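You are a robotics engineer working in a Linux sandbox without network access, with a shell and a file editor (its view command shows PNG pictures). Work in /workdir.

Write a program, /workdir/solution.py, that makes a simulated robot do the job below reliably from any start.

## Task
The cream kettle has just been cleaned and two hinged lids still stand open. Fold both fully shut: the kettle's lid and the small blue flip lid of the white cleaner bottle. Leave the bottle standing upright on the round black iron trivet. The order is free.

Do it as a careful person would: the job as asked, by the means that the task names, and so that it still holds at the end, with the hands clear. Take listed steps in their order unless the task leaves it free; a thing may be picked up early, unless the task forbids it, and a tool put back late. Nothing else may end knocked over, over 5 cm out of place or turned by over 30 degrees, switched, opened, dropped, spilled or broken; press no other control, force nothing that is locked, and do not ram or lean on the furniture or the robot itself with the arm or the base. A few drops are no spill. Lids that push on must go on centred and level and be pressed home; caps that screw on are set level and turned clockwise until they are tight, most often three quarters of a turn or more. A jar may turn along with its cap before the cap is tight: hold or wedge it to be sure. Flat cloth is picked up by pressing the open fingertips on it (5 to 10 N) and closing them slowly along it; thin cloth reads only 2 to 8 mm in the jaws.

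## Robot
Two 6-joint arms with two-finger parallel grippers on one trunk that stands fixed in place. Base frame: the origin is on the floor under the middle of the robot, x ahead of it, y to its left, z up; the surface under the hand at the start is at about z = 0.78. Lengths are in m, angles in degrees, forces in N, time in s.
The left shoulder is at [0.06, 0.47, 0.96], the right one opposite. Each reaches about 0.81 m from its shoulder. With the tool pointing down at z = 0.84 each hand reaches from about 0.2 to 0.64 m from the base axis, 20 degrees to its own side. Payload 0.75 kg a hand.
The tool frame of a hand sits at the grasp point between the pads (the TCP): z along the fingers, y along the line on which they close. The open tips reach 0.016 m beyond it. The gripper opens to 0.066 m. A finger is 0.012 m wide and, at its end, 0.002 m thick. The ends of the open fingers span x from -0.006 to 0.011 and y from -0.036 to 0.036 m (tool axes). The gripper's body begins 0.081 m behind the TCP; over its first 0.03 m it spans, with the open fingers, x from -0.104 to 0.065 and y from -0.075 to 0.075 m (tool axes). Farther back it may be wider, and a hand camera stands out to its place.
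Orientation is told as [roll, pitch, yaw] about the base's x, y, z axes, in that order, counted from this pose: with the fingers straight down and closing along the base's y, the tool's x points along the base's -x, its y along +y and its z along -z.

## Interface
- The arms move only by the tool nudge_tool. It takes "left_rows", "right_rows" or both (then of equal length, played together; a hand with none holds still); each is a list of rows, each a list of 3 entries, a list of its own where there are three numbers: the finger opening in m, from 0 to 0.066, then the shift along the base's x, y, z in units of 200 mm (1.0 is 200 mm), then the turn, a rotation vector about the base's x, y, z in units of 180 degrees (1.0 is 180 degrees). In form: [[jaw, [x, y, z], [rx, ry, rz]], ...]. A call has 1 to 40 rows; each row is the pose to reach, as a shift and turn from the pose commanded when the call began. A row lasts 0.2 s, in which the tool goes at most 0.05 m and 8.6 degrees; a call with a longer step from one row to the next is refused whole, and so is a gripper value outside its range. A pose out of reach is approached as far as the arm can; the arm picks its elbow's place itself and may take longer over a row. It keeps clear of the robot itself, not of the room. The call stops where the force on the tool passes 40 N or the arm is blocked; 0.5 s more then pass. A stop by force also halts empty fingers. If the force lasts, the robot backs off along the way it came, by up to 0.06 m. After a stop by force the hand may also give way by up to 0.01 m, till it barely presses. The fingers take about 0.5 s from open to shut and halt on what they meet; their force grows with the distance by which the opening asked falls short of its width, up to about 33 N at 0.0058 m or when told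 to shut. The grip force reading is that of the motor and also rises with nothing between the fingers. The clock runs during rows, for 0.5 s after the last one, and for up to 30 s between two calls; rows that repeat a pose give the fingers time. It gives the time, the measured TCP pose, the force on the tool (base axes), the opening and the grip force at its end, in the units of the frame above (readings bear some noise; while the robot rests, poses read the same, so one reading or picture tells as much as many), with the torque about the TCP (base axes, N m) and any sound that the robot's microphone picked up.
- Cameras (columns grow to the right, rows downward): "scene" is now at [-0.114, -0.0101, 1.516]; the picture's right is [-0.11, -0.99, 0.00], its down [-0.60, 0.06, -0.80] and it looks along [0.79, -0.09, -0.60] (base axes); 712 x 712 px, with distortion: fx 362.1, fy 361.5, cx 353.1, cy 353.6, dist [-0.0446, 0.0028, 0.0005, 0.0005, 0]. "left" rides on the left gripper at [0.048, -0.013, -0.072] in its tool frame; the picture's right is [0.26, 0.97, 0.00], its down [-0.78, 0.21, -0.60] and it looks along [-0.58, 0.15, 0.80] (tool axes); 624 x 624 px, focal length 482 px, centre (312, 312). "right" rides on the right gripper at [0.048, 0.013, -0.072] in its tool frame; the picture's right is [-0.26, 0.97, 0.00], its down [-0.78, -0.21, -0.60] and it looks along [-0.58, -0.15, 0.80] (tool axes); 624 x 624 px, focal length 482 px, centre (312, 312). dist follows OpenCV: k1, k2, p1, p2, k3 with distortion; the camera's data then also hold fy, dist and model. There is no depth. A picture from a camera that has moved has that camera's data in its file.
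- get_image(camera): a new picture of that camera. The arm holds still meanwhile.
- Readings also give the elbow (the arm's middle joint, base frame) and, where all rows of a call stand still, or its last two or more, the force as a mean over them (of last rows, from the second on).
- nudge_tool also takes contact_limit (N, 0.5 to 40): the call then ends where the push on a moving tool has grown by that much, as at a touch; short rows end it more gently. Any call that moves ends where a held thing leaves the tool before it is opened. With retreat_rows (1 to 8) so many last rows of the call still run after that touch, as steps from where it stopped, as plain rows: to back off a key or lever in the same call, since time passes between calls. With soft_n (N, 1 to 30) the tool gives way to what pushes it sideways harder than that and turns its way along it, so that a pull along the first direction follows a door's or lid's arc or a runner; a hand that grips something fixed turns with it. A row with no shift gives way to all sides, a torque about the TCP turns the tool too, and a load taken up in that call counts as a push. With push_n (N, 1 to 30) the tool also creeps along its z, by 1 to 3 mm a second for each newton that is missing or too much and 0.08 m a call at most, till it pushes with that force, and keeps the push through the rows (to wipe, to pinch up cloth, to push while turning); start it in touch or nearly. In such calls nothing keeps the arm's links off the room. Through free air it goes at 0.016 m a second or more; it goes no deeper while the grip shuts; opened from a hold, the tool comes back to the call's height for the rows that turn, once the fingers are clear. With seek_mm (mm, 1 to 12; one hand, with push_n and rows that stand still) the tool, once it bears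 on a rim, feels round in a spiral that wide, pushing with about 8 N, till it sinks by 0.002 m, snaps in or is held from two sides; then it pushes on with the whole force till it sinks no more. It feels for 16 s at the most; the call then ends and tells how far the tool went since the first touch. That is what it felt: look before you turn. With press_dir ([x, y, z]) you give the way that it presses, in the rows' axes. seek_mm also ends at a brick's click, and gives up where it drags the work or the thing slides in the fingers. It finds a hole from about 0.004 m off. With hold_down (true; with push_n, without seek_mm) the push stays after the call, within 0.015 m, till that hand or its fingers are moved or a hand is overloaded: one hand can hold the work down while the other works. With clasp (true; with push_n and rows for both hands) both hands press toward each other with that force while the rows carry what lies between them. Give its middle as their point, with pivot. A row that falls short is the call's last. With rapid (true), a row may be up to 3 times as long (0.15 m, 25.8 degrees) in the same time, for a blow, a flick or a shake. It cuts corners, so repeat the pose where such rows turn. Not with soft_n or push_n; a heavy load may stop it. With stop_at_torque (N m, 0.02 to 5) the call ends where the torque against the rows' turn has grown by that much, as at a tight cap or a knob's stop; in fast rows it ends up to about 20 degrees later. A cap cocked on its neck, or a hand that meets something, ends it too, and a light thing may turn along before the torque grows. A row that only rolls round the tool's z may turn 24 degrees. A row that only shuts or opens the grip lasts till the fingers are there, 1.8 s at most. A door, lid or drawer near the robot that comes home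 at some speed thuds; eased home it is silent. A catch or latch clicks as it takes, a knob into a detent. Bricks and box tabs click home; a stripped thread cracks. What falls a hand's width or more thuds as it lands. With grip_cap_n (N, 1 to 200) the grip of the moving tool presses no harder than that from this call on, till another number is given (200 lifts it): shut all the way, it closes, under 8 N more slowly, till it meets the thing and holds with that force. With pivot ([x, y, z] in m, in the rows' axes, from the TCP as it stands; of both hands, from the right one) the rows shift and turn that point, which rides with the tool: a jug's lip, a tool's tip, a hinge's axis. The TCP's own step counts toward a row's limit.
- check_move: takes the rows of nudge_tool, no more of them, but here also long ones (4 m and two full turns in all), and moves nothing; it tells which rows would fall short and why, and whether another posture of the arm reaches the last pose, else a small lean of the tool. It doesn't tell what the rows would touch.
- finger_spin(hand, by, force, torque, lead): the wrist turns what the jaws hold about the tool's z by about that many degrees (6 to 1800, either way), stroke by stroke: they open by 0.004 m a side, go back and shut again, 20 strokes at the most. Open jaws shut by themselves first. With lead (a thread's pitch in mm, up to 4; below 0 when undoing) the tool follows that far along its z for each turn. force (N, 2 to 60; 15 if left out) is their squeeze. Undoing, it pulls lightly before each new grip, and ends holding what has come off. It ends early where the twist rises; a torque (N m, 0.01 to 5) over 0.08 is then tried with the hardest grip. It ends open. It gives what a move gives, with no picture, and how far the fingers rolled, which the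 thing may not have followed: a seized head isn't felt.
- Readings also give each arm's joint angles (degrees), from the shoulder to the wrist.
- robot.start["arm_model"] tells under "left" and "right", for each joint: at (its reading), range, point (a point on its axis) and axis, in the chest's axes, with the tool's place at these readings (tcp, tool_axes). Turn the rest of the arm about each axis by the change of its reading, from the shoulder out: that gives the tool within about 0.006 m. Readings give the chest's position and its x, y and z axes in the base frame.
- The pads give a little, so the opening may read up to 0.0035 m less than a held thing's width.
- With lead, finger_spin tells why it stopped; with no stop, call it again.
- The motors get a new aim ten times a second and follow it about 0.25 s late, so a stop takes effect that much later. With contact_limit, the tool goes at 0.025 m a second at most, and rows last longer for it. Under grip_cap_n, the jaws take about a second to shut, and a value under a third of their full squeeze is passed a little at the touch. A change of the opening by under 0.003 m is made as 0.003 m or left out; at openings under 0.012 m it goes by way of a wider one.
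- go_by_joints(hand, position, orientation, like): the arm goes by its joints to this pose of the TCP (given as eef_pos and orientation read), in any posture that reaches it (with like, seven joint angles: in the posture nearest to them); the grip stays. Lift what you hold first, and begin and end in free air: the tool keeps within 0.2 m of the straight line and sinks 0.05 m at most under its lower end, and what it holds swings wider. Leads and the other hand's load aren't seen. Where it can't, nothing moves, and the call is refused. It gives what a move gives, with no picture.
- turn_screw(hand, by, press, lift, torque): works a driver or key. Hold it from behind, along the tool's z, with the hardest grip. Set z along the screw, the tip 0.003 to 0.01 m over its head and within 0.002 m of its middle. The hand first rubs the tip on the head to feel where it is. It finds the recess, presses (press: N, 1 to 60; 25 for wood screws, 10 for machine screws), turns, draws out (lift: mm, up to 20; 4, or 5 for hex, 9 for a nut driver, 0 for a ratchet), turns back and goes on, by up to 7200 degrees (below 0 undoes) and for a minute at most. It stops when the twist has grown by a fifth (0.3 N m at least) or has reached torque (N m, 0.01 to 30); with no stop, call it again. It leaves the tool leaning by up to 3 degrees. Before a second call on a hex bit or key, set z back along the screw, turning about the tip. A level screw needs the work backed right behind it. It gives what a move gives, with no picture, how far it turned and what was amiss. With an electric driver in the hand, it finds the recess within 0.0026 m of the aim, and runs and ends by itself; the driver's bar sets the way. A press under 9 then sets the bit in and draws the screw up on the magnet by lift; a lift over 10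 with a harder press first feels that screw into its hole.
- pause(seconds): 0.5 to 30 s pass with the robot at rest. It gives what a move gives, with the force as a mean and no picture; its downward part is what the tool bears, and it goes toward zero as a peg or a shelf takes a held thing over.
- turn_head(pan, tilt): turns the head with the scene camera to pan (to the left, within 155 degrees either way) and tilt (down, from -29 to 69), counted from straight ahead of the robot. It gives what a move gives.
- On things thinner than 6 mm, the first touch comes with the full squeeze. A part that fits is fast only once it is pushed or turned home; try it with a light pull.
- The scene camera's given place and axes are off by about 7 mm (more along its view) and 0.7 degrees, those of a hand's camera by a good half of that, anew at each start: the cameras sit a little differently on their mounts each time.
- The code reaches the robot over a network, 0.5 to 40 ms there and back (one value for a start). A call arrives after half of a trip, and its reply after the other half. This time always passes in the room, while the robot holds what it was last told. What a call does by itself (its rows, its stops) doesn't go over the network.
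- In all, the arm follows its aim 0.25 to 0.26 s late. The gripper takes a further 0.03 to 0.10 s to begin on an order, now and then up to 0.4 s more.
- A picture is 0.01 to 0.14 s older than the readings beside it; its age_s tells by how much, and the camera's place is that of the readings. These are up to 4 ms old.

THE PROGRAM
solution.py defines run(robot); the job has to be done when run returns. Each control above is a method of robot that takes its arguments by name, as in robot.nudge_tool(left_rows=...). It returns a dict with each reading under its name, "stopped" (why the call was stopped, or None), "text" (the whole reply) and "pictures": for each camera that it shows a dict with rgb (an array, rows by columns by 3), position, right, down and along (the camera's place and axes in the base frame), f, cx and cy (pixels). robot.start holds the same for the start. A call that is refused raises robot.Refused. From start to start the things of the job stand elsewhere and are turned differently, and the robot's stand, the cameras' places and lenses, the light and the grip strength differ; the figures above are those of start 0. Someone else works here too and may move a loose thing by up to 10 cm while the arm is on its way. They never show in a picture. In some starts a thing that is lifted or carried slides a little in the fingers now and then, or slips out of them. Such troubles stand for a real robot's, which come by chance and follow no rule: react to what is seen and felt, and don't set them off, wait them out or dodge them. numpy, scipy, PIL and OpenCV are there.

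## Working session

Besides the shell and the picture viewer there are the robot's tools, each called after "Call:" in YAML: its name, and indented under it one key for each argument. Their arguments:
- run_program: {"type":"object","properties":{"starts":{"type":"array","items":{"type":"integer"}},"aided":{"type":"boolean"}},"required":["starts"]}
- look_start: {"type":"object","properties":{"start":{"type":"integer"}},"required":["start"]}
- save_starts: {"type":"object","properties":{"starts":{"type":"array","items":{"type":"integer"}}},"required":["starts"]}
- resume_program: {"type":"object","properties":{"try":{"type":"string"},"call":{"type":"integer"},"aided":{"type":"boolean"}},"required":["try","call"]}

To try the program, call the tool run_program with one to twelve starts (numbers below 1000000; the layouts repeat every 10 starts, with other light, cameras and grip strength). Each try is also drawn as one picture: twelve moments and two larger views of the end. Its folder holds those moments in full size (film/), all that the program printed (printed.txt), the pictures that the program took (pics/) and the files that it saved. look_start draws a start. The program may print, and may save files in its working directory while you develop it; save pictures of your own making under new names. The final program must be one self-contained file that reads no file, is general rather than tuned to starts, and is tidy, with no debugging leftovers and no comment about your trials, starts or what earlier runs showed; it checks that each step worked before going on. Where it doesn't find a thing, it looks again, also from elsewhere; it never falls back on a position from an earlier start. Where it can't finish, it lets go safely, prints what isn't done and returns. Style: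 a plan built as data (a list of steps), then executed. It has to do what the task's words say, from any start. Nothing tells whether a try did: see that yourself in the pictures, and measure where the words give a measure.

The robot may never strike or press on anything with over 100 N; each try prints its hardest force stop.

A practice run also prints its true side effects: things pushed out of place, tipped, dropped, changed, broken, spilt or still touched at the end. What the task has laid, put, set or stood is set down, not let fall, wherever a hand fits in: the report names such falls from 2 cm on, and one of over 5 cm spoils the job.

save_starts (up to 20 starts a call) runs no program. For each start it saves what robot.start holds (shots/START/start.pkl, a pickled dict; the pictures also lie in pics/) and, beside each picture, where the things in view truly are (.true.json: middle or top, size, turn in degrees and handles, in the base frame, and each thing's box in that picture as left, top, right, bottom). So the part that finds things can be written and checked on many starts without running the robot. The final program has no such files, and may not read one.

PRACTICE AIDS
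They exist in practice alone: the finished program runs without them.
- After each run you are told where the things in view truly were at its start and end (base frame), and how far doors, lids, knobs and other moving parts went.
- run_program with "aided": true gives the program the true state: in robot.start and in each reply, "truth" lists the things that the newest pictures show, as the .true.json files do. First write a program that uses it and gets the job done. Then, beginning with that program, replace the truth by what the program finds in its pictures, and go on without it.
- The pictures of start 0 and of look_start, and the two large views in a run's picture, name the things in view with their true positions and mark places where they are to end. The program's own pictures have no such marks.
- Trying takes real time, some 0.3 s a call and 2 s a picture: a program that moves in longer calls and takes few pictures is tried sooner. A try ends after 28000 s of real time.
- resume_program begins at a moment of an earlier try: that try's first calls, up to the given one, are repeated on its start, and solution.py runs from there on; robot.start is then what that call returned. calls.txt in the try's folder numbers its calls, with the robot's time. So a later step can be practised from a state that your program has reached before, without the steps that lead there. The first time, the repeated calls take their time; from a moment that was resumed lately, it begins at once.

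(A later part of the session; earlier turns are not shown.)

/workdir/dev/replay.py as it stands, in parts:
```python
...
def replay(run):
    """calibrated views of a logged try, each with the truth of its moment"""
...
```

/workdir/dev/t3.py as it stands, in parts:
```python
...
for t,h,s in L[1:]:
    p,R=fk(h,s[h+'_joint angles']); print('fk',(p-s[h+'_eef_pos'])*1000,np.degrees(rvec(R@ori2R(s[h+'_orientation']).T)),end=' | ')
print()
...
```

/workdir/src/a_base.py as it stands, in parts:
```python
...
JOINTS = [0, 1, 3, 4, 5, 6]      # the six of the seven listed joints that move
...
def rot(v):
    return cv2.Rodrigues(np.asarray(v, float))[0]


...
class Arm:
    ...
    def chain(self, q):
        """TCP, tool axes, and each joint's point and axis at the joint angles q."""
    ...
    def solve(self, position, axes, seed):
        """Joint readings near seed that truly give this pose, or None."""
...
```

```bash
cd /workdir; ls; ls dev src runs; cat src/a_base.py
```

```text
dev
m0.png
m1.png
m2.png
pics
runs
shots
solution.py
src
start0
dev:
ba.py
ba2.pkl
dbg.py
e1.py
e2.py
e3.py
e4.py
lib0.py
reg.py
replay.py
t1.py
t2.py
t3.py
t4.py
t5.py
t6.py
t7.py
util.py

runs:
002_start0
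003_start3
004_start0
005_start0
005_start1
006_start2
006_start4
006_start5
006_start6
006_start7
006_start8

src:
a_base.py
b_sight.py
d_rig.py
import math
from dataclasses import dataclass, field

import cv2
import numpy as np
from scipy.optimize import least_squares, minimize
from scipy.spatial.transform import Rotation

TABLE = 0.78
OPEN = 0.066
TIP = 0.016                      # how far the fingertips reach beyond the TCP
UP = np.array([0.0, 0.0, 1.0])
HANDS = ("left", "right")
JOINTS = [0, 1, 3, 4, 5, 6]      # the six of the seven listed joints that move
TOOL_DOWN = np.diag([-1.0, 1.0, -1.0])


class Trouble(Exception):
    """A step did not go as planned."""


# --------------------------------------------------------------------------
# Geometry
# --------------------------------------------------------------------------

def norm(v):
    return float(np.linalg.norm(v))


def unit(v):
    return np.asarray(v, float) / norm(v)


def rot(v):
    return cv2.Rodrigues(np.asarray(v, float))[0]


def rotvec(matrix):
    return Rotation.from_matrix(matrix).as_rotvec()


def rot_z(angle):
    return rot([0.0, 0.0, angle])


def heading(angle):
    return np.array([math.cos(angle), math.sin(angle), 0.0])


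def wrap(angle):
    return (angle + math.pi) % (2 * math.pi) - math.pi


def orthonormal(matrix):
    u, _, vt = np.linalg.svd(matrix)
    return u @ vt


def aim(azimuth, lean, roll):
    """Tool axes that lean from straight down toward an azimuth, rolled about the fingers."""
    return rot_z(azimuth) @ rot([0, -math.radians(lean), 0]) @ TOOL_DOWN @ rot_z(math.radians(roll))


def ring(radius, z, count=48):
    a = np.linspace(0, 2 * math.pi, count, endpoint=False)
    return np.c_[radius * np.cos(a), radius * np.sin(a), np.full(count, z)]


class Arm:
    """One arm's chain of joints, with the offsets between their readings and their true angles."""

    def __init__(self, hand, start):
        model = start["arm_model"][hand]
        chest, axes = np.array(start["chest position"]), orthonormal(np.array(start["chest axes"]).T)
        self.hand = hand
        self.side = 1 if hand == "left" else -1
        self.at = np.radians(model["at"])[JOINTS]
        self.low, self.high = np.radians(model["range"])[JOINTS].T
        self.points = np.array(model["point"])[JOINTS] @ axes.T + chest
        self.axes = np.array([axes @ unit(model["axis"][j]) for j in JOINTS])
        self.tcp = axes @ np.array(model["tcp"]) + chest
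        self.tool = axes @ orthonormal(np.array(model["tool_axes"]).T)
        self.shoulder = self.points[1]
        self.offset = np.zeros(6)

    def chain(self, q):
        """TCP, tool axes, and each joint's point and axis at the joint angles q."""
        turn, shift, points, axes = np.eye(3), np.zeros(3), [], []
        for point, axis, angle in zip(self.points, self.axes, q - self.at):
            points.append(turn @ point + shift)
            axes.append(turn @ axis)
            turn = turn @ rot(axis * angle)
            shift = points[-1] - turn @ point
        return turn @ self.tcp + shift, turn @ self.tool, np.array(points), np.array(axes)

    def true_pose(self, q):
        return self.chain(q + self.offset)[:2]

    def azimuth(self, point):
        return math.atan2(point[1] - self.shoulder[1], point[0] - self.shoulder[0])

    def solve(self, position, axes, seed):
        """Joint readings near seed that truly give this pose, or None."""
        q = seed.copy()
        for _ in range(40):
            tcp, tool, points, joints = self.chain(q + self.offset)
            error = np.r_[position - tcp, 0.2 * cv2.Rodrigues(axes @ tool.T)[0].ravel()]
            if norm(error) < 1e-4:
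                return q
            jac = np.vstack([np.cross(joints, tcp - points).T, 0.2 * joints.T])
            step = np.linalg.solve(jac.T @ jac + 1e-5 * np.eye(6), jac.T @ error)
            q = np.clip(q + step * min(1.0, 0.5 / norm(step)), self.low + 0.02, self.high - 0.02)
        return None

    def posture(self, position, axes):
        """Joint readings for a pose with the elbow up and the wrist bent down, or None."""
        azimuth = self.azimuth(position - 0.2 * axes[:, 2])
        seed = np.array([-self.side * azimuth, -0.1, 1.5, 0.0, 1.2, 0.0])
        for roll in (0.0, 2.0, -2.0):
            seed[5] = roll
            q = self.solve(position, axes, seed)
            if q is not None and q[4] > 0:
                return q
        return None
```

```bash
cd /workdir; cat src/b_sight.py
```

```text
# --------------------------------------------------------------------------
# Cameras, and their calibration on the grain of the table
# --------------------------------------------------------------------------

class View:
    """A picture with the best known pose of its camera."""

    def __init__(self, camera, picture, q=None, opening=OPEN):
        self.camera, self.q, self.opening = camera, q, opening
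        self.rgb = np.ascontiguousarray(picture["rgb"])
        self.given = (np.array(picture["position"], float),
                      orthonormal(np.array([picture["right"], picture["down"], picture["along"]], float).T))
        self.position, self.axes = self.given
        self.f = picture["f"]
        self.matrix = np.array([[self.f, 0, picture["cx"] - 0.5],
                                [0, picture.get("fy", self.f), picture["cy"] - 0.5], [0, 0, 1.0]])
        self.dist = np.array(picture.get("dist", np.zeros(5)), float)
        self.slack = np.zeros(6)     # what the arm's model leaves unexplained for this picture
        self.links = 0               # grain matches with other pictures

    def project(self, points):
        """Pixels of points in the base frame; far outside the picture for those behind the camera."""
        local = (np.asarray(points, float) - self.position) @ self.axes
        depth = np.maximum(local[..., 2], 1e-6)
        x, y = np.clip(local[..., 0] / depth, -2, 2), np.clip(local[..., 1] / depth, -2, 2)
        k1, k2, p1, p2, k3 = self.dist
        r = x * x + y * y
        gain = 1 + r * (k1 + r * (k2 + r * k3))
        x, y = x * gain + 2 * p1 * x * y + p2 * (r + 2 * x * x), y * gain + p1 * (r + 2 * y * y) + 2 * p2 * x * y
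        pixels = np.stack([x, y], -1) * np.diag(self.matrix)[:2] + self.matrix[:2, 2]
        pixels[local[..., 2] < 0.01] = -1000
        return pixels

    def local_rays(self, pixels):
        xy = cv2.undistortPoints(np.asarray(pixels, float).reshape(-1, 1, 2), self.matrix, self.dist)
        return np.c_[xy.reshape(-1, 2), np.ones(len(xy))]

    def hit(self, pixels, z):
        """Where the rays through pixels meet the level plane at height z."""
        rays = self.local_rays(pixels) @ self.axes.T
        return self.position + rays * ((z - self.position[2]) / np.minimum(rays[:, 2], -1e-6))[:, None]

    def inside(self, pixels, margin=2):
        height, width = self.rgb.shape[:2]
        return ((pixels[..., 0] > margin) & (pixels[..., 0] < width - 1 - margin)
                & (pixels[..., 1] > margin) & (pixels[..., 1] < height - 1 - margin))


def sample(image, pixels):
    """Bilinear values of an image at an array of pixels."""
    flat = np.asarray(pixels, np.float32).reshape(-1, 2)
    padded = np.zeros((-(-len(flat) // 1024) * 1024, 2), np.float32)
    padded[:len(flat)] = flat
    values = cv2.remap(image, padded.reshape(-1, 1024, 2), None, cv2.INTER_LINEAR, borderMode=cv2.BORDER_REPLICATE)
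    return values.reshape((-1,) + image.shape[2:])[:len(flat)].reshape(pixels.shape[:-1] + image.shape[2:])


def blur(image, sigma):
    return cv2.GaussianBlur(image, (0, 0), sigma)


def level_grid(x_range, y_range, z, step):
    x, y = np.meshgrid(np.arange(*x_range, step), np.arange(*y_range, step), indexing="ij")
    return np.stack([x, y, np.full(x.shape, z)], -1)


class Calibration:
    """Finds the cameras' true poses and the arms' joint offsets from the table top that all pictures share."""

    STEP = 0.0015
    FIRST = {"left": 0, "right": 12, "scene": 24}
    ARM_PRIOR = np.r_[np.radians([1.5, 1.5, 1.5, 3, 2, 2]), [0.004] * 3, np.radians([0.5] * 3)]
    PRIOR = np.r_[ARM_PRIOR, ARM_PRIOR, 0.005, 0.005, 0.008, np.radians([0.6] * 3)]
    SLACK = np.r_[[0.001] * 3, np.radians([0.15] * 3)]

    def __init__(self, arms):
        self.arms, self.views, self.pairs = arms, [], []
        self.errors = np.zeros(len(self.PRIOR))
        self.grid = level_grid((0.1, 0.9), (-0.7, 0.7), TABLE, self.STEP)
        self.sift = cv2.SIFT_create(2500, contrastThreshold=0.02, edgeThreshold=15, enable_precise_upscale=True)

    def add(self, view):
        self.place(view)
        self.describe(view)
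        shared = [np.count_nonzero(view.cover & other.cover) for other in self.views]
        partners = set(np.argsort(shared)[-4:]) | set(range(min(1, len(shared))))
        self.views.append(view)
        for index in partners:
            rays = self.match(self.views[index], view)
            if rays is not None:
                self.pairs.append((index, len(self.views) - 1) + rays)
                view.links += len(rays[0])
                self.views[index].links += len(rays[0])
        if view.links:
            self.adjust()

    def place(self, view):
        """Sets a view's pose from the errors found so far; returns its derivative by them."""
        first = self.FIRST[view.camera]
        position, axes = view.given
        jac = np.zeros((6, len(self.errors)))
        frame = axes
        if view.camera != "scene":
            arm = self.arms[view.camera]
            read_tcp, read_tool = arm.chain(view.q)[:2]
            tcp, frame, points, joints = arm.chain(view.q + arm.offset)
            turn = frame @ read_tool.T
            position, axes = tcp + turn @ (position - read_tcp), turn @ axes
            jac[:, first:first + 6] = np.vstack([np.cross(joints, position - points).T, joints.T])
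            first += 6
        mount = self.errors[first:first + 6]
        jac[:3, first:first + 3] = jac[3:, first + 3:first + 6] = frame
        view.position = position + frame @ mount[:3] + view.slack[:3]
        view.axes = rot(frame @ mount[3:] + view.slack[3:]) @ axes
        return jac

    def describe(self, view):
        """Features of the picture as laid flat on the table."""
        pixels = view.project(self.grid)
        seen = view.inside(pixels)
        weight = seen.astype(np.float32)
        grey = np.log(cv2.cvtColor(view.rgb, cv2.COLOR_RGB2GRAY).astype(np.float32) + 8)
        detail = view.f * self.STEP / max(view.position[2] - TABLE, 0.05)
        flat = sample(blur(grey, max(0.3, 0.35 * detail)), pixels) * weight
        flat = blur((flat - blur(flat, 13) / (blur(weight, 13) + 1e-6)) * weight, 0.8)
        flat = np.clip(128 + 300 * flat, 0, 255).astype(np.uint8)
        found = self.sift.detect(flat, cv2.erode(seen.astype(np.uint8), np.ones((9, 9), np.uint8)))
        keys = [cv2.KeyPoint(*key.pt, key.size, 0, key.response, key.octave)
                for key in {key.pt: key for key in found}.values()]
        view.cover, view.spots = seen[::10, ::10], np.zeros((0, 3))
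        if keys:
            keys, words = self.sift.compute(flat, keys)
            cells = np.array([key.pt for key in keys])[:, ::-1]
            view.spots = self.grid[0, 0] + np.c_[cells * self.STEP, np.zeros(len(cells))]
            view.words = np.sqrt(words / (words.sum(1, keepdims=True) + 1e-6))
            view.rays = view.local_rays(view.project(view.spots))

    @staticmethod
    def match(a, b):
        """Rays of two views through the same spots of the table, or None."""
        if min(len(a.spots), len(b.spots)) < 30:
            return None
        likeness = a.words @ b.words.T
        for axis in (0, 1):
            apart = a.spots[:, axis, None].astype(np.float32) - b.spots[:, axis].astype(np.float32)
            likeness[np.abs(apart) > 0.12] = 0
        i, j = np.arange(len(likeness)), likeness.argmax(1)
        best, mutual = likeness[i, j], likeness.argmax(0)[j] == i
        likeness[i, j] = 0
        good = mutual & (best > 0.7) & (1 - best < 0.8 * (1 - likeness.max(1)))
        i, j = i[good], j[good]
        if len(i) < 30:
            return None
        warp, fits = cv2.findHomography(a.spots[i, :2] * 1000, b.spots[j, :2] * 1000, cv2.RANSAC, 2.0, maxIters=3000)
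        if warp is None or fits.sum() < 30:
            return None
        keep = np.flatnonzero(fits)
        keep = np.random.default_rng(0).permutation(keep)[:150]
        if a.spots[i[keep], :2].std(0).min() < 0.015:
            return None
        return a.rays[i[keep]], b.rays[j[keep]]

    @staticmethod
    def landing(view, rays):
        """Where rays meet the table, and the derivative of that by the camera's shift and turn."""
        rays = rays @ view.axes.T
        arms = rays * ((TABLE - view.position[2]) / rays[:, 2])[:, None]
        shift = np.zeros((len(rays), 2, 3))
        shift[:, 0, 0] = shift[:, 1, 1] = 1
        shift[:, :, 2] = -rays[:, :2] / rays[:, 2:]
        return (view.position + arms)[:, :2], np.concatenate([shift, np.cross(arms[:, None], shift)], 2)

    def adjust(self):
        """Robust Gauss-Newton over the shared errors and each picture's own slack."""
        shared, count = len(self.errors), len(self.views)
        prior = np.r_[self.PRIOR, np.tile(self.SLACK, count)] ** -2
        for scale in (0.02, 0.005, 0.002, 0.001, 0.0007, 0.0007):
            chain = np.hstack([np.vstack([self.place(view) for view in self.views]), np.eye(6 * count)])
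            hessian, gradient = np.zeros((6 * count, 6 * count)), np.zeros(6 * count)
            for a, b, rays_a, rays_b in self.pairs:
                (at_a, jac_a), (at_b, jac_b) = self.landing(self.views[a], rays_a), self.landing(self.views[b], rays_b)
                gap = at_a - at_b
                jac = np.concatenate([jac_a, -jac_b], 2)
                for column, index in ((2, a), (8, b)):   # gaps count relative to the cameras' heights
                    jac[:, :, column] -= 0.5 * gap / (self.views[index].position[2] - TABLE)
                weight = np.repeat(1 / (1 + (gap ** 2).sum(1) / scale ** 2), 2) / 0.001 ** 2
                jac, cells = jac.reshape(-1, 12), np.r_[6 * a:6 * a + 6, 6 * b:6 * b + 6]
                hessian[np.ix_(cells, cells)] += jac.T @ (jac * weight[:, None])
                gradient[cells] += jac.T @ (gap.ravel() * weight)
            state = np.concatenate([self.errors] + [view.slack for view in self.views])
            state -= np.linalg.solve(chain.T @ hessian @ chain + np.diag(prior), chain.T @ gradient + prior * state)
            self.errors = state[:shared]
            for view, slack in zip(self.views, state[shared:].reshape(-1, 6)):
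                view.slack = slack
            for hand, arm in self.arms.items():
                arm.offset = self.errors[self.FIRST[hand]:self.FIRST[hand] + 6]
        for view in self.views:
            self.place(view)
```

```bash
cd /workdir; cat src/d_rig.py; cat dev/e4.py; cat dev/dbg.py; cat dev/replay.py; cat dev/util.py
```

```text
# --------------------------------------------------------------------------
# The robot, moved in true coordinates
# --------------------------------------------------------------------------

# Balls (x, y, z in tool axes, radius) that enclose the open gripper with its cameras.
HAND_BALLS = np.array([[0, 0.033, 0.005, 0.013], [0, -0.033, 0.005, 0.013], [0, 0, 0.005, 0.013],
                       [0.01, 0.04, -0.04, 0.03], [0.01, -0.04, -0.04, 0.03],
                       [0.02, 0.06, -0.1, 0.045], [0.02, -0.06, -0.1, 0.045], [0.03, 0, -0.09, 0.045],
                       [-0.085, 0, -0.115, 0.045], [0, 0, -0.16, 0.05]])


class Rig:
    def __init__(self, robot):
        self.robot = robot
        self.state = dict(robot.start)
        self.arms = {hand: Arm(hand, robot.start) for hand in HANDS}
        self.calibration = Calibration(self.arms)
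        self.jaw = {hand: OPEN for hand in HANDS}
        self.sounds = ""

    def note(self, reply):
        self.state.update(reply)
        self.sounds += str(reply.get("heard", ""))
        return reply

    def joints(self, hand):
        return np.radians(self.state[hand + "_joint angles"])[JOINTS]

    def pose(self, hand):
        return self.arms[hand].true_pose(self.joints(hand))

    def force(self, hand):
        return np.array(self.state[hand + "_force"])

    def opening(self, hand):
        return self.state[hand + "_opening"]

    def look(self, camera):
        picture = self.robot.get_image(camera=camera)["pictures"][camera]
        if camera == "scene":
            view = View(camera, picture)
        else:
            view = View(camera, picture, self.joints(camera), self.opening(camera))
        self.calibration.add(view)
        return view

    def play(self, hand, postures, jaw=None, rest=0, **options):
        """Takes a hand through joint postures that lie one row apart; returns why it stopped, or None."""
        arm = self.arms[hand]
        if jaw is not None:
            self.jaw[hand] = jaw
        postures = list(postures) + list(postures[-1:]) * rest
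        tcp, tool = arm.chain(self.joints(hand))[:2]
        for first in range(0, len(postures), 40):
            rows = []
            for q in postures[first:first + 40]:
                position, axes = arm.chain(q)[:2]
                rows.append([self.jaw[hand], ((position - tcp) / 0.2).tolist(),
                             (rotvec(axes @ tool.T) / math.pi).tolist()])
            stopped = self.note(self.robot.nudge_tool(**{hand + "_rows": rows}, **options))["stopped"]
            if stopped:
                return stopped
            tcp, tool = position, axes
        return None

    def trace(self, hand, poses, step=0.025, start=None):
        """Joint postures along straight lines through poses, or None where that is out of reach."""
        arm = self.arms[hand]
        q = self.joints(hand) if start is None else start
        at, facing = arm.true_pose(q)
        postures = []
        for position, axes in poses:
            turn = rotvec(axes @ facing.T)
            count = max(1, math.ceil(max(norm(position - at) / step, norm(turn) / math.radians(5))))
            for share in np.arange(1, count + 1) / count:
                q = arm.solve(at + (position - at) * share, rot(turn * share) @ facing, q)
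                if q is None:
                    return None
                postures.append(q)
            at, facing = position, axes
        return postures

    def glide(self, hand, poses, step=0.025, **options):
        postures = self.trace(hand, poses, step)
        if postures is None:
            raise Trouble("the %s hand cannot reach along its path" % hand)
        return self.play(hand, postures, **options)

    def reach(self, hand, position, axes, step=0.025, within=0.0012, **options):
        """Goes straight to a pose and makes up for what the soft joints fall short."""
        for _ in range(4):
            stopped = self.glide(hand, [(position, axes)], step, rest=1, **options)
            if stopped or norm(self.pose(hand)[0] - position) < within:
                break
        return stopped

    def swing(self, hand, goal, **options):
        arm, q = self.arms[hand], self.joints(hand)
        fine = [arm.chain(q + (goal - q) * share)[:2] for share in np.linspace(0, 1, 21)]
        count = 20 * max(max(norm(b[0] - a[0]) / 0.035, norm(rotvec(b[1] @ a[1].T)) / math.radians(7.5))
                         for a, b in zip(fine, fine[1:]))
        count = max(1, math.ceil(count))
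        return self.play(hand, [q + (goal - q) * k / count for k in range(1, count + 1)], rest=2, **options)

    def grip(self, hand, jaw, **options):
        self.jaw[hand] = jaw
        self.note(self.robot.nudge_tool(**{hand + "_rows": [[jaw, [0, 0, 0], [0, 0, 0]]] * 5}, **options))

    def press(self, hand, force, rows=6):
        """Sinks straight down until the hand bears on something with about that force."""
        still = [[self.jaw[hand], [0, 0, 0], [0, 0, 0]]] * rows
        self.note(self.robot.nudge_tool(**{hand + "_rows": still}, push_n=force, press_dir=[0, 0, -1]))

    def nudge(self, hand, shift, **options):
        rows = [[self.jaw[hand], (shift / 0.2).tolist(), [0, 0, 0]]] * 2
        return self.note(self.robot.nudge_tool(**{hand + "_rows": rows}, **options))["stopped"]

    def room(self, hand, q, posts):
        """Least gap between the hand with its forearm and upright cylinders (x, y, radius, top)."""
        arm = self.arms[hand]
        tcp, tool, points, _ = arm.chain(q + arm.offset)
        forearm = np.linspace(points[4], points[2], 5)
        centres = np.vstack([tcp + HAND_BALLS[:, :3] @ tool.T, forearm])
        radii = np.r_[HAND_BALLS[:, 3], [0.05] * len(forearm)]
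        posts = np.array(posts)
        aside = np.linalg.norm(centres[:, None, :2] - posts[:, :2], axis=2) - posts[:, 2]
        above = centres[:, 2:] - posts[:, 3]
        return (np.hypot(np.maximum(aside, 0), np.maximum(above, 0)) - radii[:, None]).min()

    def travel(self, hand, goal, posts, **options):
        """Swings a hand to a posture, with the shoulder raised as far as it takes to pass over the posts."""
        start = self.joints(hand)
        needed = min(0.025, self.room(hand, start, posts), self.room(hand, goal, posts)) - 0.005
        for raised in np.radians([0, 8, 16, 24, 32]):
            lift = np.array([0, -raised, 0, 0, 0, 0])
            stops = [start, start + lift, goal + lift, goal] if raised else [start, goal]
            if all(self.room(hand, q, posts) > needed for a, b in zip(stops, stops[1:]) for q in np.linspace(a, b, 25)):
                for stop in stops[1:]:
                    if self.swing(hand, stop, **options):
                        raise Trouble("the %s hand was stopped on its way" % hand)
                return
        raise Trouble("the %s hand finds no clear way" % hand)

CAP_TOP, CAP_RADIUS = 0.205, 0.02
FLIP_HINGE = np.array([0.0, 0.02, 0.207])
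FLIP_THICK = 0.008
KETTLE_HINGE = np.array([-0.062, 0.0, 0.199])
TRIVET_TOP = 0.018
GRIP_HEIGHT = 0.193

@dataclass
class Thing:
    foot: np.ndarray
    axes: np.ndarray
    lid: float = 0.0
    def at(self, points): return self.foot + np.asarray(points) @ self.axes.T

class Job:
    def __init__(s, robot):
        s.robot=robot; s.rig=Rig(robot); s.kettle=s.bottle=s.trivet=None
    def see(s):
        T=s.robot.truth
        b=T['cream cleaner']; s.bottle=Thing(np.array(b['centre'])-UP*0.103,rot_z(math.radians(b['yaw'])),T['cream cleaner flip lid']['now'])
        L=T['kettle lid']; u=np.cross(UP,unit(L['axis'])); s.kettle=Thing(np.array(L['pivot'])+0.062*u-0.199*UP,rot_z(math.atan2(u[1],u[0])),L['now'])
        t=T['trivet']; c=np.array(t.get('top',t.get('centre'))); c[2]=TABLE; s.trivet=Thing(c,rot_z(math.radians(t['yaw'])))
    def posts(s, bottle=True):
        if s.kettle is None: return [[0.6,0,0.4,1.11]]
        P=[[0.6,0,0.45,TABLE+0.04]]+[[0.85,y,0.23,1.0] for y in np.arange(-.6,.61,.15)]
        P+=[[*s.kettle.foot[:2],0.08,TABLE+0.225],[*s.kettle.at([-0.11,0,0])[:2],0.03,TABLE+0.19]]
        if s.kettle.lid>10: P+=[[*s.kettle.at([-0.055,y,0])[:2],0.03,TABLE+0.32] for y in (-0.035,0,0.035)]
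        if bottle:
            P+=[[*s.bottle.foot[:2],0.042,s.bottle.foot[2]+0.17],[*s.bottle.foot[:2],0.022,s.bottle.foot[2]+0.216]]
            if s.bottle.lid>10: P+=[[*s.bottle.at([0,0.03,0])[:2],0.022,s.bottle.foot[2]+0.25]]
        return P
    def go(s,h,p,lean,roll):
        arm=s.rig.arms[h]; p=np.array(p)*[1,arm.side,1]
        s.rig.travel(h,arm.posture(p,aim(arm.azimuth(p),lean,roll)),s.posts(),jaw=OPEN)
    def park(s,h): s.go(h,[0.27,0.45,1.19],0,0)

def survey(job):
    rig=job.rig
    for h in HANDS: job.park(h)
    rig.note(job.robot.turn_head(pan=0,tilt=48)); rig.look('scene')
    for h in ('right','left'):
        for p,lean,roll in (([.3,.3,1.19],0,0),([.44,.17,1.2],45,160),([.36,.12,1.21],65,160),([.3,.2,1.18],10,30)):
            job.go(h,p,lean,roll*-rig.arms[h].side); rig.look(h)
        job.park(h)
    rig.look('scene'); job.see()

def stroke_posture(job,h,points,u,posts,best_slope):
    arm=job.rig.arms[h]; options=[]
    for lean in (0,10,20,30,40,50):
        for azimuth in np.radians(np.arange(0,360,30)) if lean else [0]:
            z=aim(azimuth,lean,0)[:,2]
            for twist in (0,15,-15):
                ahead=rot_z(math.radians(twist))@u
                x=-unit(ahead-z*(ahead@z))
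                slope=math.radians(13)-math.atan2(z@u,-z[2])
                aside=math.asin(z@np.cross(UP,u))
                cost=abs(math.degrees(slope)-best_slope)+0.3*abs(math.degrees(aside))+0.4*abs(twist)
                options.append((cost,slope,np.c_[x,np.cross(z,x),z]))
    for cost,slope,axes in sorted(options,key=lambda o:o[0]):
        poses=[(p-axes@[-0.005,0,TIP],axes) for p in points(slope)]
        q=arm.posture(*poses[0])
        path=None if q is None else job.rig.trace(h,poses,0.05,start=q)
        if path and all(p[2]>math.radians(25) and p[4]>math.radians(15) and abs(p[5])<math.radians(168) and job.rig.room(h,p,posts)>0.005 for p in path):
            print('stroke cost %.0f slope %.0f'%(cost,math.degrees(slope)),np.degrees(q).round())
            return q,poses
    raise Trouble('no posture')

def shut_flip(job):
    rig=job.rig; h='right'
    for attempt in range(3):
        b=job.bottle; piv=b.at(FLIP_HINGE); u=-b.axes[:,1]
        def on(a,r,t=FLIP_THICK):
            a=math.radians(a); return piv+u*(r*math.cos(a)-t*math.sin(a))+UP*(r*math.sin(a)+t*math.cos(a))
        def points(slope):
            P=[]
            for a in np.linspace(b.lid+18,90,5):
                d=0.009+0.00037*(a-90); P.append(on(a,0.04)-d*(UP+u*math.tan(max(slope,math.radians(90-a)))))
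            P+=[on(a,0.031) for a in (75,60,45)]+[on(30,0.03),on(20,0.029),on(12,0.028)]
            return [np.r_[P[0][:2],piv[2]+0.065]]+P
        posts=job.posts(False)
        q,poses=stroke_posture(job,h,points,u,posts,0)
        rig.travel(h,q,job.posts(),jaw=OPEN); rig.look(h); job.see()
        if norm(job.bottle.foot-b.foot)<0.004: break
        print('MOVED',b.foot,job.bottle.foot)
    rig.grip(h,0.0); rig.sounds=''
    rig.reach(h,*poses[1],0.012)
    def show(k):
        job.robot.get_image(camera='scene'); p,R=rig.pose(h); d=p+R@[-0.005,0,TIP]-piv; e=p-poses[min(k,len(poses)-1)][0]
        print(k,'tip %.4f %.4f'%(d@u,d[2]),'err',(e*1000).round(1),job.robot.bottle())
    for k in range(2,len(poses)):
        rig.glide(h,[poses[k]],0.003,rest=1)
        if k in (3,): show(k)
    rig.press(h,3); print(rig.force(h)); show(99)
    p,R=rig.pose(h); rig.glide(h,[(p+UP*0.06,R)],0.008); rig.grip(h,OPEN); rig.look(h); job.see()

def shut_kettle(job):
    rig=job.rig; h='left'
    for attempt in range(3):
        k=job.kettle; piv=k.at(KETTLE_HINGE); u=k.axes[:,0]
        def on(a,r,t=0.01):
            a=math.radians(a); return piv+u*(r*math.cos(a)-t*math.sin(a))+UP*(r*math.sin(a)+t*math.cos(a))
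        def points(slope):
            back=on(82,0.07,0.05+0.01*math.tan(slope))
            return [back+UP*0.06,back]+[on(a,0.072,0.028) for a in (80,65,50,35,20,8)]
        lid=k.lid; k.lid=0; posts=job.posts()[:]; k.lid=lid
        posts=[p for p in posts if norm(np.array(p[:2])-k.foot[:2])>0.01]
        q,poses=stroke_posture(job,h,points,u,posts,20)
        rig.travel(h,q,job.posts(),jaw=OPEN); rig.look(h); job.see()
        if norm(job.kettle.foot-k.foot)<0.004: break
        print('MOVED',k.foot,job.kettle.foot)
    rig.grip(h,0.0); rig.reach(h,*poses[1],0.012,within=0.003)
    rig.glide(h,poses[2:],0.006,rest=1)
    rig.press(h,3); print(rig.force(h)); p,R=rig.pose(h); d=p+R@[-0.005,0,TIP]-piv; print('kettle tip %.4f %.4f'%(d@u,d[2]))
    rig.glide(h,[(p+UP*0.08,R)],0.012); job.see(); job.kettle.lid=0
    job.go(h,[.44,.17,1.2],45,-160); rig.look(h); job.go(h,[.3,.2,1.18],10,-30); rig.look(h); job.park(h); rig.look('scene'); job.see()

def carry(job):
    rig=job.rig; h='right'; arm=rig.arms[h]
    job.go(h,[.44,.17,1.2],45,160); rig.look(h); job.see()
    for attempt in range(3):
        b=job.bottle; g=b.at([0,0,GRIP_HEIGHT]); R=aim(arm.azimuth(g),50,0); Z=R[:,2]
        rig.travel(h,arm.posture(g-0.085*Z,R),job.posts(),jaw=OPEN); rig.look(h); job.see()
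        if norm(job.bottle.foot-b.foot)<0.004: break
        print('MOVED',b.foot,job.bottle.foot)
    rig.reach(h,g-0.03*Z,R,0.012); rig.reach(h,g+0.002*Z,R,0.008)
    rig.grip(h,0.0,grip_cap_n=8); rig.grip(h,0.0,grip_cap_n=200); rig.look(h); print('grip',rig.opening(h),rig.state[h+'_finger_force'],job.robot.bottle())
    def show(tag):
        rig.look(h); rig.look('scene'); job.see(); print(tag,rig.pose(h)[0],rig.opening(h),job.robot.bottle())
    rig.reach(h,g+UP*0.035,R,0.005,within=0.003); show('lifted')
    t=job.trivet.foot+UP*(TRIVET_TOP+GRIP_HEIGHT); R2=aim(arm.azimuth(t),50,0)
    rig.reach(h,t+UP*0.017,R2,0.01,within=0.003); show('over')
    if rig.opening(h)>0.02:
        rig.glide(h,[(t+UP*0.008,R2)],0.003,rest=1)
        rig.press(h,2); job.robot.get_image(camera='scene'); print('down',rig.pose(h)[0],rig.force(h),job.robot.bottle())
    rig.grip(h,0.046); rig.grip(h,OPEN); p,R=rig.pose(h)
    rig.glide(h,[(p-0.09*R[:,2],R)],0.01); show('off')
    job.go(h,[.44,.1,1.2],45,160); rig.look(h); job.park(h); rig.look('scene')

def run(robot):
    robot=Spy(robot); job=Job(robot)
    try:
        for step in (survey,shut_kettle,shut_flip,carry): step(job)
    finally:
        robot.save()

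import pickle
np.set_printoptions(precision=4,suppress=True,linewidth=200)
class Spy:
    def __init__(s,robot):
        s._r=robot; s.start=robot.start; s.Refused=robot.Refused; s.truth={}; s.log=[('start',{},robot.start)]; s._t(robot.start)
    def _t(s,r):
        for t in reversed(r.get('truth') or []): s.truth[t['name']]=t
    def __getattr__(s,n):
        f=getattr(s._r,n)
        def g(**kw):
            r=f(**kw); s._t(r); s.log.append((n,kw,r))
            extra=[l for l in r['text'].split('\n') if not l.startswith(('time','left','right','chest','head','taken'))]
            if extra: print('   [%d %s]'%(len(s.log)-1,n),' | '.join(extra)[:300])
            return r
        return g
    def save(s): pickle.dump(s.log,open('log.pkl','wb'))
    def bottle(s):
        b=s.truth['cream cleaner']; l=s.truth['cream cleaner flip lid']
        return 'bottle %s tilt %s yaw %s lid %s'%(b['centre'],b['tilt'],b['yaw'],l['now'])
import pickle,sys,os,glob
SRC=['a_base','b_sight']
exec(''.join(open('/workdir/src/%s.py'%n).read() for n in SRC))
np.set_printoptions(precision=4,suppress=True,linewidth=200)
def replay(run):
    """calibrated views of a logged try, each with the truth of its moment"""
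    cache='/workdir/runs/%s/views.pkl'%run
    L=pickle.load(open('/workdir/runs/%s/log.pkl'%run,'rb'))
    st=dict(L[0][2]); arms={h:Arm(h,st) for h in HANDS}
    if os.path.exists(cache):
        D,off=pickle.load(open(cache,'rb')); V=[]
        for d in D:
            c=d['camera']; v=View(c,L[d['call']][2]['pictures'][c]); v.__dict__.update(d); V.append(v)
        for h in HANDS: arms[h].offset=off[h]
        return L,V,arms
    cal=Calibration(arms); V=[]; truth={}
    for i,(n,k,r) in enumerate(L):
        st.update(r)
        for t in reversed(r.get('truth') or []): truth[t['name']]=t
        if n=='get_image':
            c=k['camera']; p=r['pictures'][c]
            v=View(c,p) if c=='scene' else View(c,p,np.radians(st[c+'_joint angles'])[JOINTS],st[c+'_opening'])
            v.call=i; v.truth=dict(truth); cal.add(v); V.append(v)
    keep=('camera','q','opening','position','axes','call','truth','links','slack')
    pickle.dump(([{k:getattr(v,k) for k in keep} for v in V],{h:arms[h].offset for h in HANDS}),open(cache,'wb'))
    print(run,'errors',np.degrees(cal.errors[:6]).round(1),(cal.errors[6:9]*1e3).round(1),np.degrees(cal.errors[12:18]).round(1),(cal.errors[18:21]*1e3).round(1))
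    return L,V,arms
from util import gam,poly,mont
def crop(v,p,half,size,draw=(),g=0.55):
    c=v.project(np.array([p]))[0]; r=half*v.f/max((np.array(p)-v.position)@v.axes[:,2],0.03); k=size/(2*r)
    M=np.array([[k,0,size/2-k*c[0]],[0,k,size/2-k*c[1]]])
    im=cv2.warpAffine(gam(v.rgb,g),M,(size,size),flags=cv2.INTER_CUBIC)
    for d in draw: poly(im,np.clip(v.project(d)*k+M[:,2],-5000,5000))
    return im
import numpy as np, json, pickle, cv2
from PIL import Image
def proj(c,P):
    P=np.atleast_2d(np.array(P,float))-np.array(c['position'])
    x=P@np.array(c['right']); y=P@np.array(c['down']); z=P@np.array(c['along'])
    x=x/z;y=y/z
    if 'dist' in c:
        k1,k2,p1,p2,k3=c['dist']; r=x*x+y*y; g=1+k1*r+k2*r*r+k3*r**3
        x,y=x*g+2*p1*x*y+p2*(r+2*x*x), y*g+p1*(r+2*y*y)+2*p2*x*y
    return np.c_[c['cx']+c['f']*x, c['cy']+c.get('fy',c['f'])*y]
def load(s):
    d=pickle.load(open(f'/workdir/shots/{s}/start.pkl','rb'))
    t={}
    for x in json.load(open(f'/workdir/shots/{s}/pics/000_scene.true.json'))['things']: t.setdefault(x['name'],x)
    return d,t
def gam(a,g=0.6): return (255*(a/255.)**g).astype('uint8')
def circ(c,r,n=48):
    a=np.linspace(0,2*np.pi,n); return np.c_[c[0]+r*np.cos(a),c[1]+r*np.sin(a),np.full(n,c[2])]
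def poly(im,p,col=(0,255,0),k=1):
    cv2.polylines(im,[np.int32(np.round(p*k*16))],False,col,1,cv2.LINE_AA,4)
def mont(ims,cols,path,size=None):
    if size: ims=[cv2.resize(i,size,interpolation=cv2.INTER_AREA) for i in ims]
    h=max(i.shape[0] for i in ims); w=max(i.shape[1] for i in ims); rows=(len(ims)+cols-1)//cols
    o=np.zeros((rows*h,cols*w,3),'uint8')
    for k,i in enumerate(ims):
        if i.ndim==2: i=np.dstack([i]*3)
        o[(k//cols)*h:(k//cols)*h+i.shape[0],(k%cols)*w:(k%cols)*w+i.shape[1]]=i
    Image.fromarray(o).save(path)
```

```bash
cd /workdir/dev; cat > t8.py <<'E'
exec(open('replay.py').read())
import sys
run=sys.argv[1]; hand='right'
L,V,arms=replay(run)
arm=arms[hand]; off=arm.offset.copy(); arm.offset=np.zeros(6)
st=dict(L[0][2])
lo,hi=int(sys.argv[2]),int(sys.argv[3])
for i,(n,k,r) in enumerate(L):
    q0=np.radians(st[hand+'_joint angles'])[JOINTS]; p0=np.array(st[hand+'_eef_pos']); t0=st['time']
    st.update(r)
    if not lo<=i<=hi: continue
    if n=='nudge_tool' and hand+'_rows' in k:
        rows=k[hand+'_rows']; q1=np.radians(st[hand+'_joint angles'])[JOINTS]
        P0,R0=arm.chain(q0)[:2]; P1,R1=arm.chain(q1)[:2]
        sh=np.array(rows[-1][1])*0.2; tv=np.array(rows[-1][2])*math.pi
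        qg=arm.solve(P0+sh,rot(tv)@R0,q1)
        print(i,len(rows),'dt %.1f'%(st['time']-t0),'cmd',(sh*1e3).round(1),'got',((P1-P0)*1e3).round(1),'dq cmd',None if qg is None else np.degrees(qg-q0).round(2),'got',np.degrees(q1-q0).round(2),{a:b for a,b in k.items() if 'rows' not in a})
    else: print(i,n,k if n!='nudge_tool' else '')
E
cat ../runs/006_start5/printed.txt; cat ../runs/006_start5/calls.txt | sed -n 40,80p | cut -c1-100
```

```text
stroke cost 8 slope 23 [ 41.  28.  37.  -2.  93. 133.]
   [32 nudge_tool] heard: click
[16.6 -9.5  5.1]
kettle tip 0.0674 0.0344
stroke cost 3 slope 3 [ 28.  42.  25.  10. 111. -84.]
3 tip -0.0249 0.0253 err [-0.2 -0.6  9.9] bottle [0.475, -0.137, 0.883] tilt 0 yaw -157.0 lid 120.0
[26.5 18.1  7.1]
99 tip 0.0261 0.0002 err [ -0.8   0.  -13.4] bottle [0.423, -0.02, 0.821] tilt 90 yaw -180.0 lid 146.2
grip 0.0 0.0 bottle [0.423, -0.02, 0.821] tilt 90 yaw -180.0 lid 146.2
lifted [ 0.4231 -0.0192  0.9453] 0.0 bottle [0.423, -0.02, 0.821] tilt 90 yaw -180.0 lid 146.2
over [0.4691 0.0197 1.0056] 0.0 bottle [0.423, -0.02, 0.821] tilt 90 yaw -180.0 lid 146.2
off [ 0.4273 -0.0279  1.0439] 0.066 bottle [0.423, -0.02, 0.821] tilt 90 yaw -180.0 lid 146.2
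40 80.7 s get_image
41 85.4 s nudge_tool
42 85.4 s get_image
43 88.0 s nudge_tool
44 89.9 s nudge_tool
45 91.0 s nudge_tool
46 92.0 s nudge_tool
47 93.7 s nudge_tool
48 95.0 s nudge_tool
49 95.1 s get_image
50 96.4 s nudge_tool
51 98.0 s nudge_tool
52 99.5 s nudge_tool
53 100.8 s nudge_tool
54 102.2 s nudge_tool
55 103.5 s nudge_tool
56 105.0 s nudge_tool
57 106.0 s nudge_tool
58 107.7 s nudge_tool
59 107.7 s get_image
60 109.9 s nudge_tool
61 111.8 s nudge_tool
62 111.8 s get_image
63 120.1 s nudge_tool
64 120.2 s get_image
65 126.7 s nudge_tool
66 126.8 s get_image
67 129.7 s nudge_tool
68 130.6 s nudge_tool
69 131.6 s nudge_tool
70 132.5 s nudge_tool
71 134.2 s nudge_tool
72 135.2 s nudge_tool
73 136.1 s nudge_tool
74 141.4 s nudge_tool
75 143.0 s nudge_tool
76 143.0 s get_image
77 145.8 s nudge_tool
78 147.6 s nudge_tool
79 147.6 s get_image
80 148.3 s get_image
```

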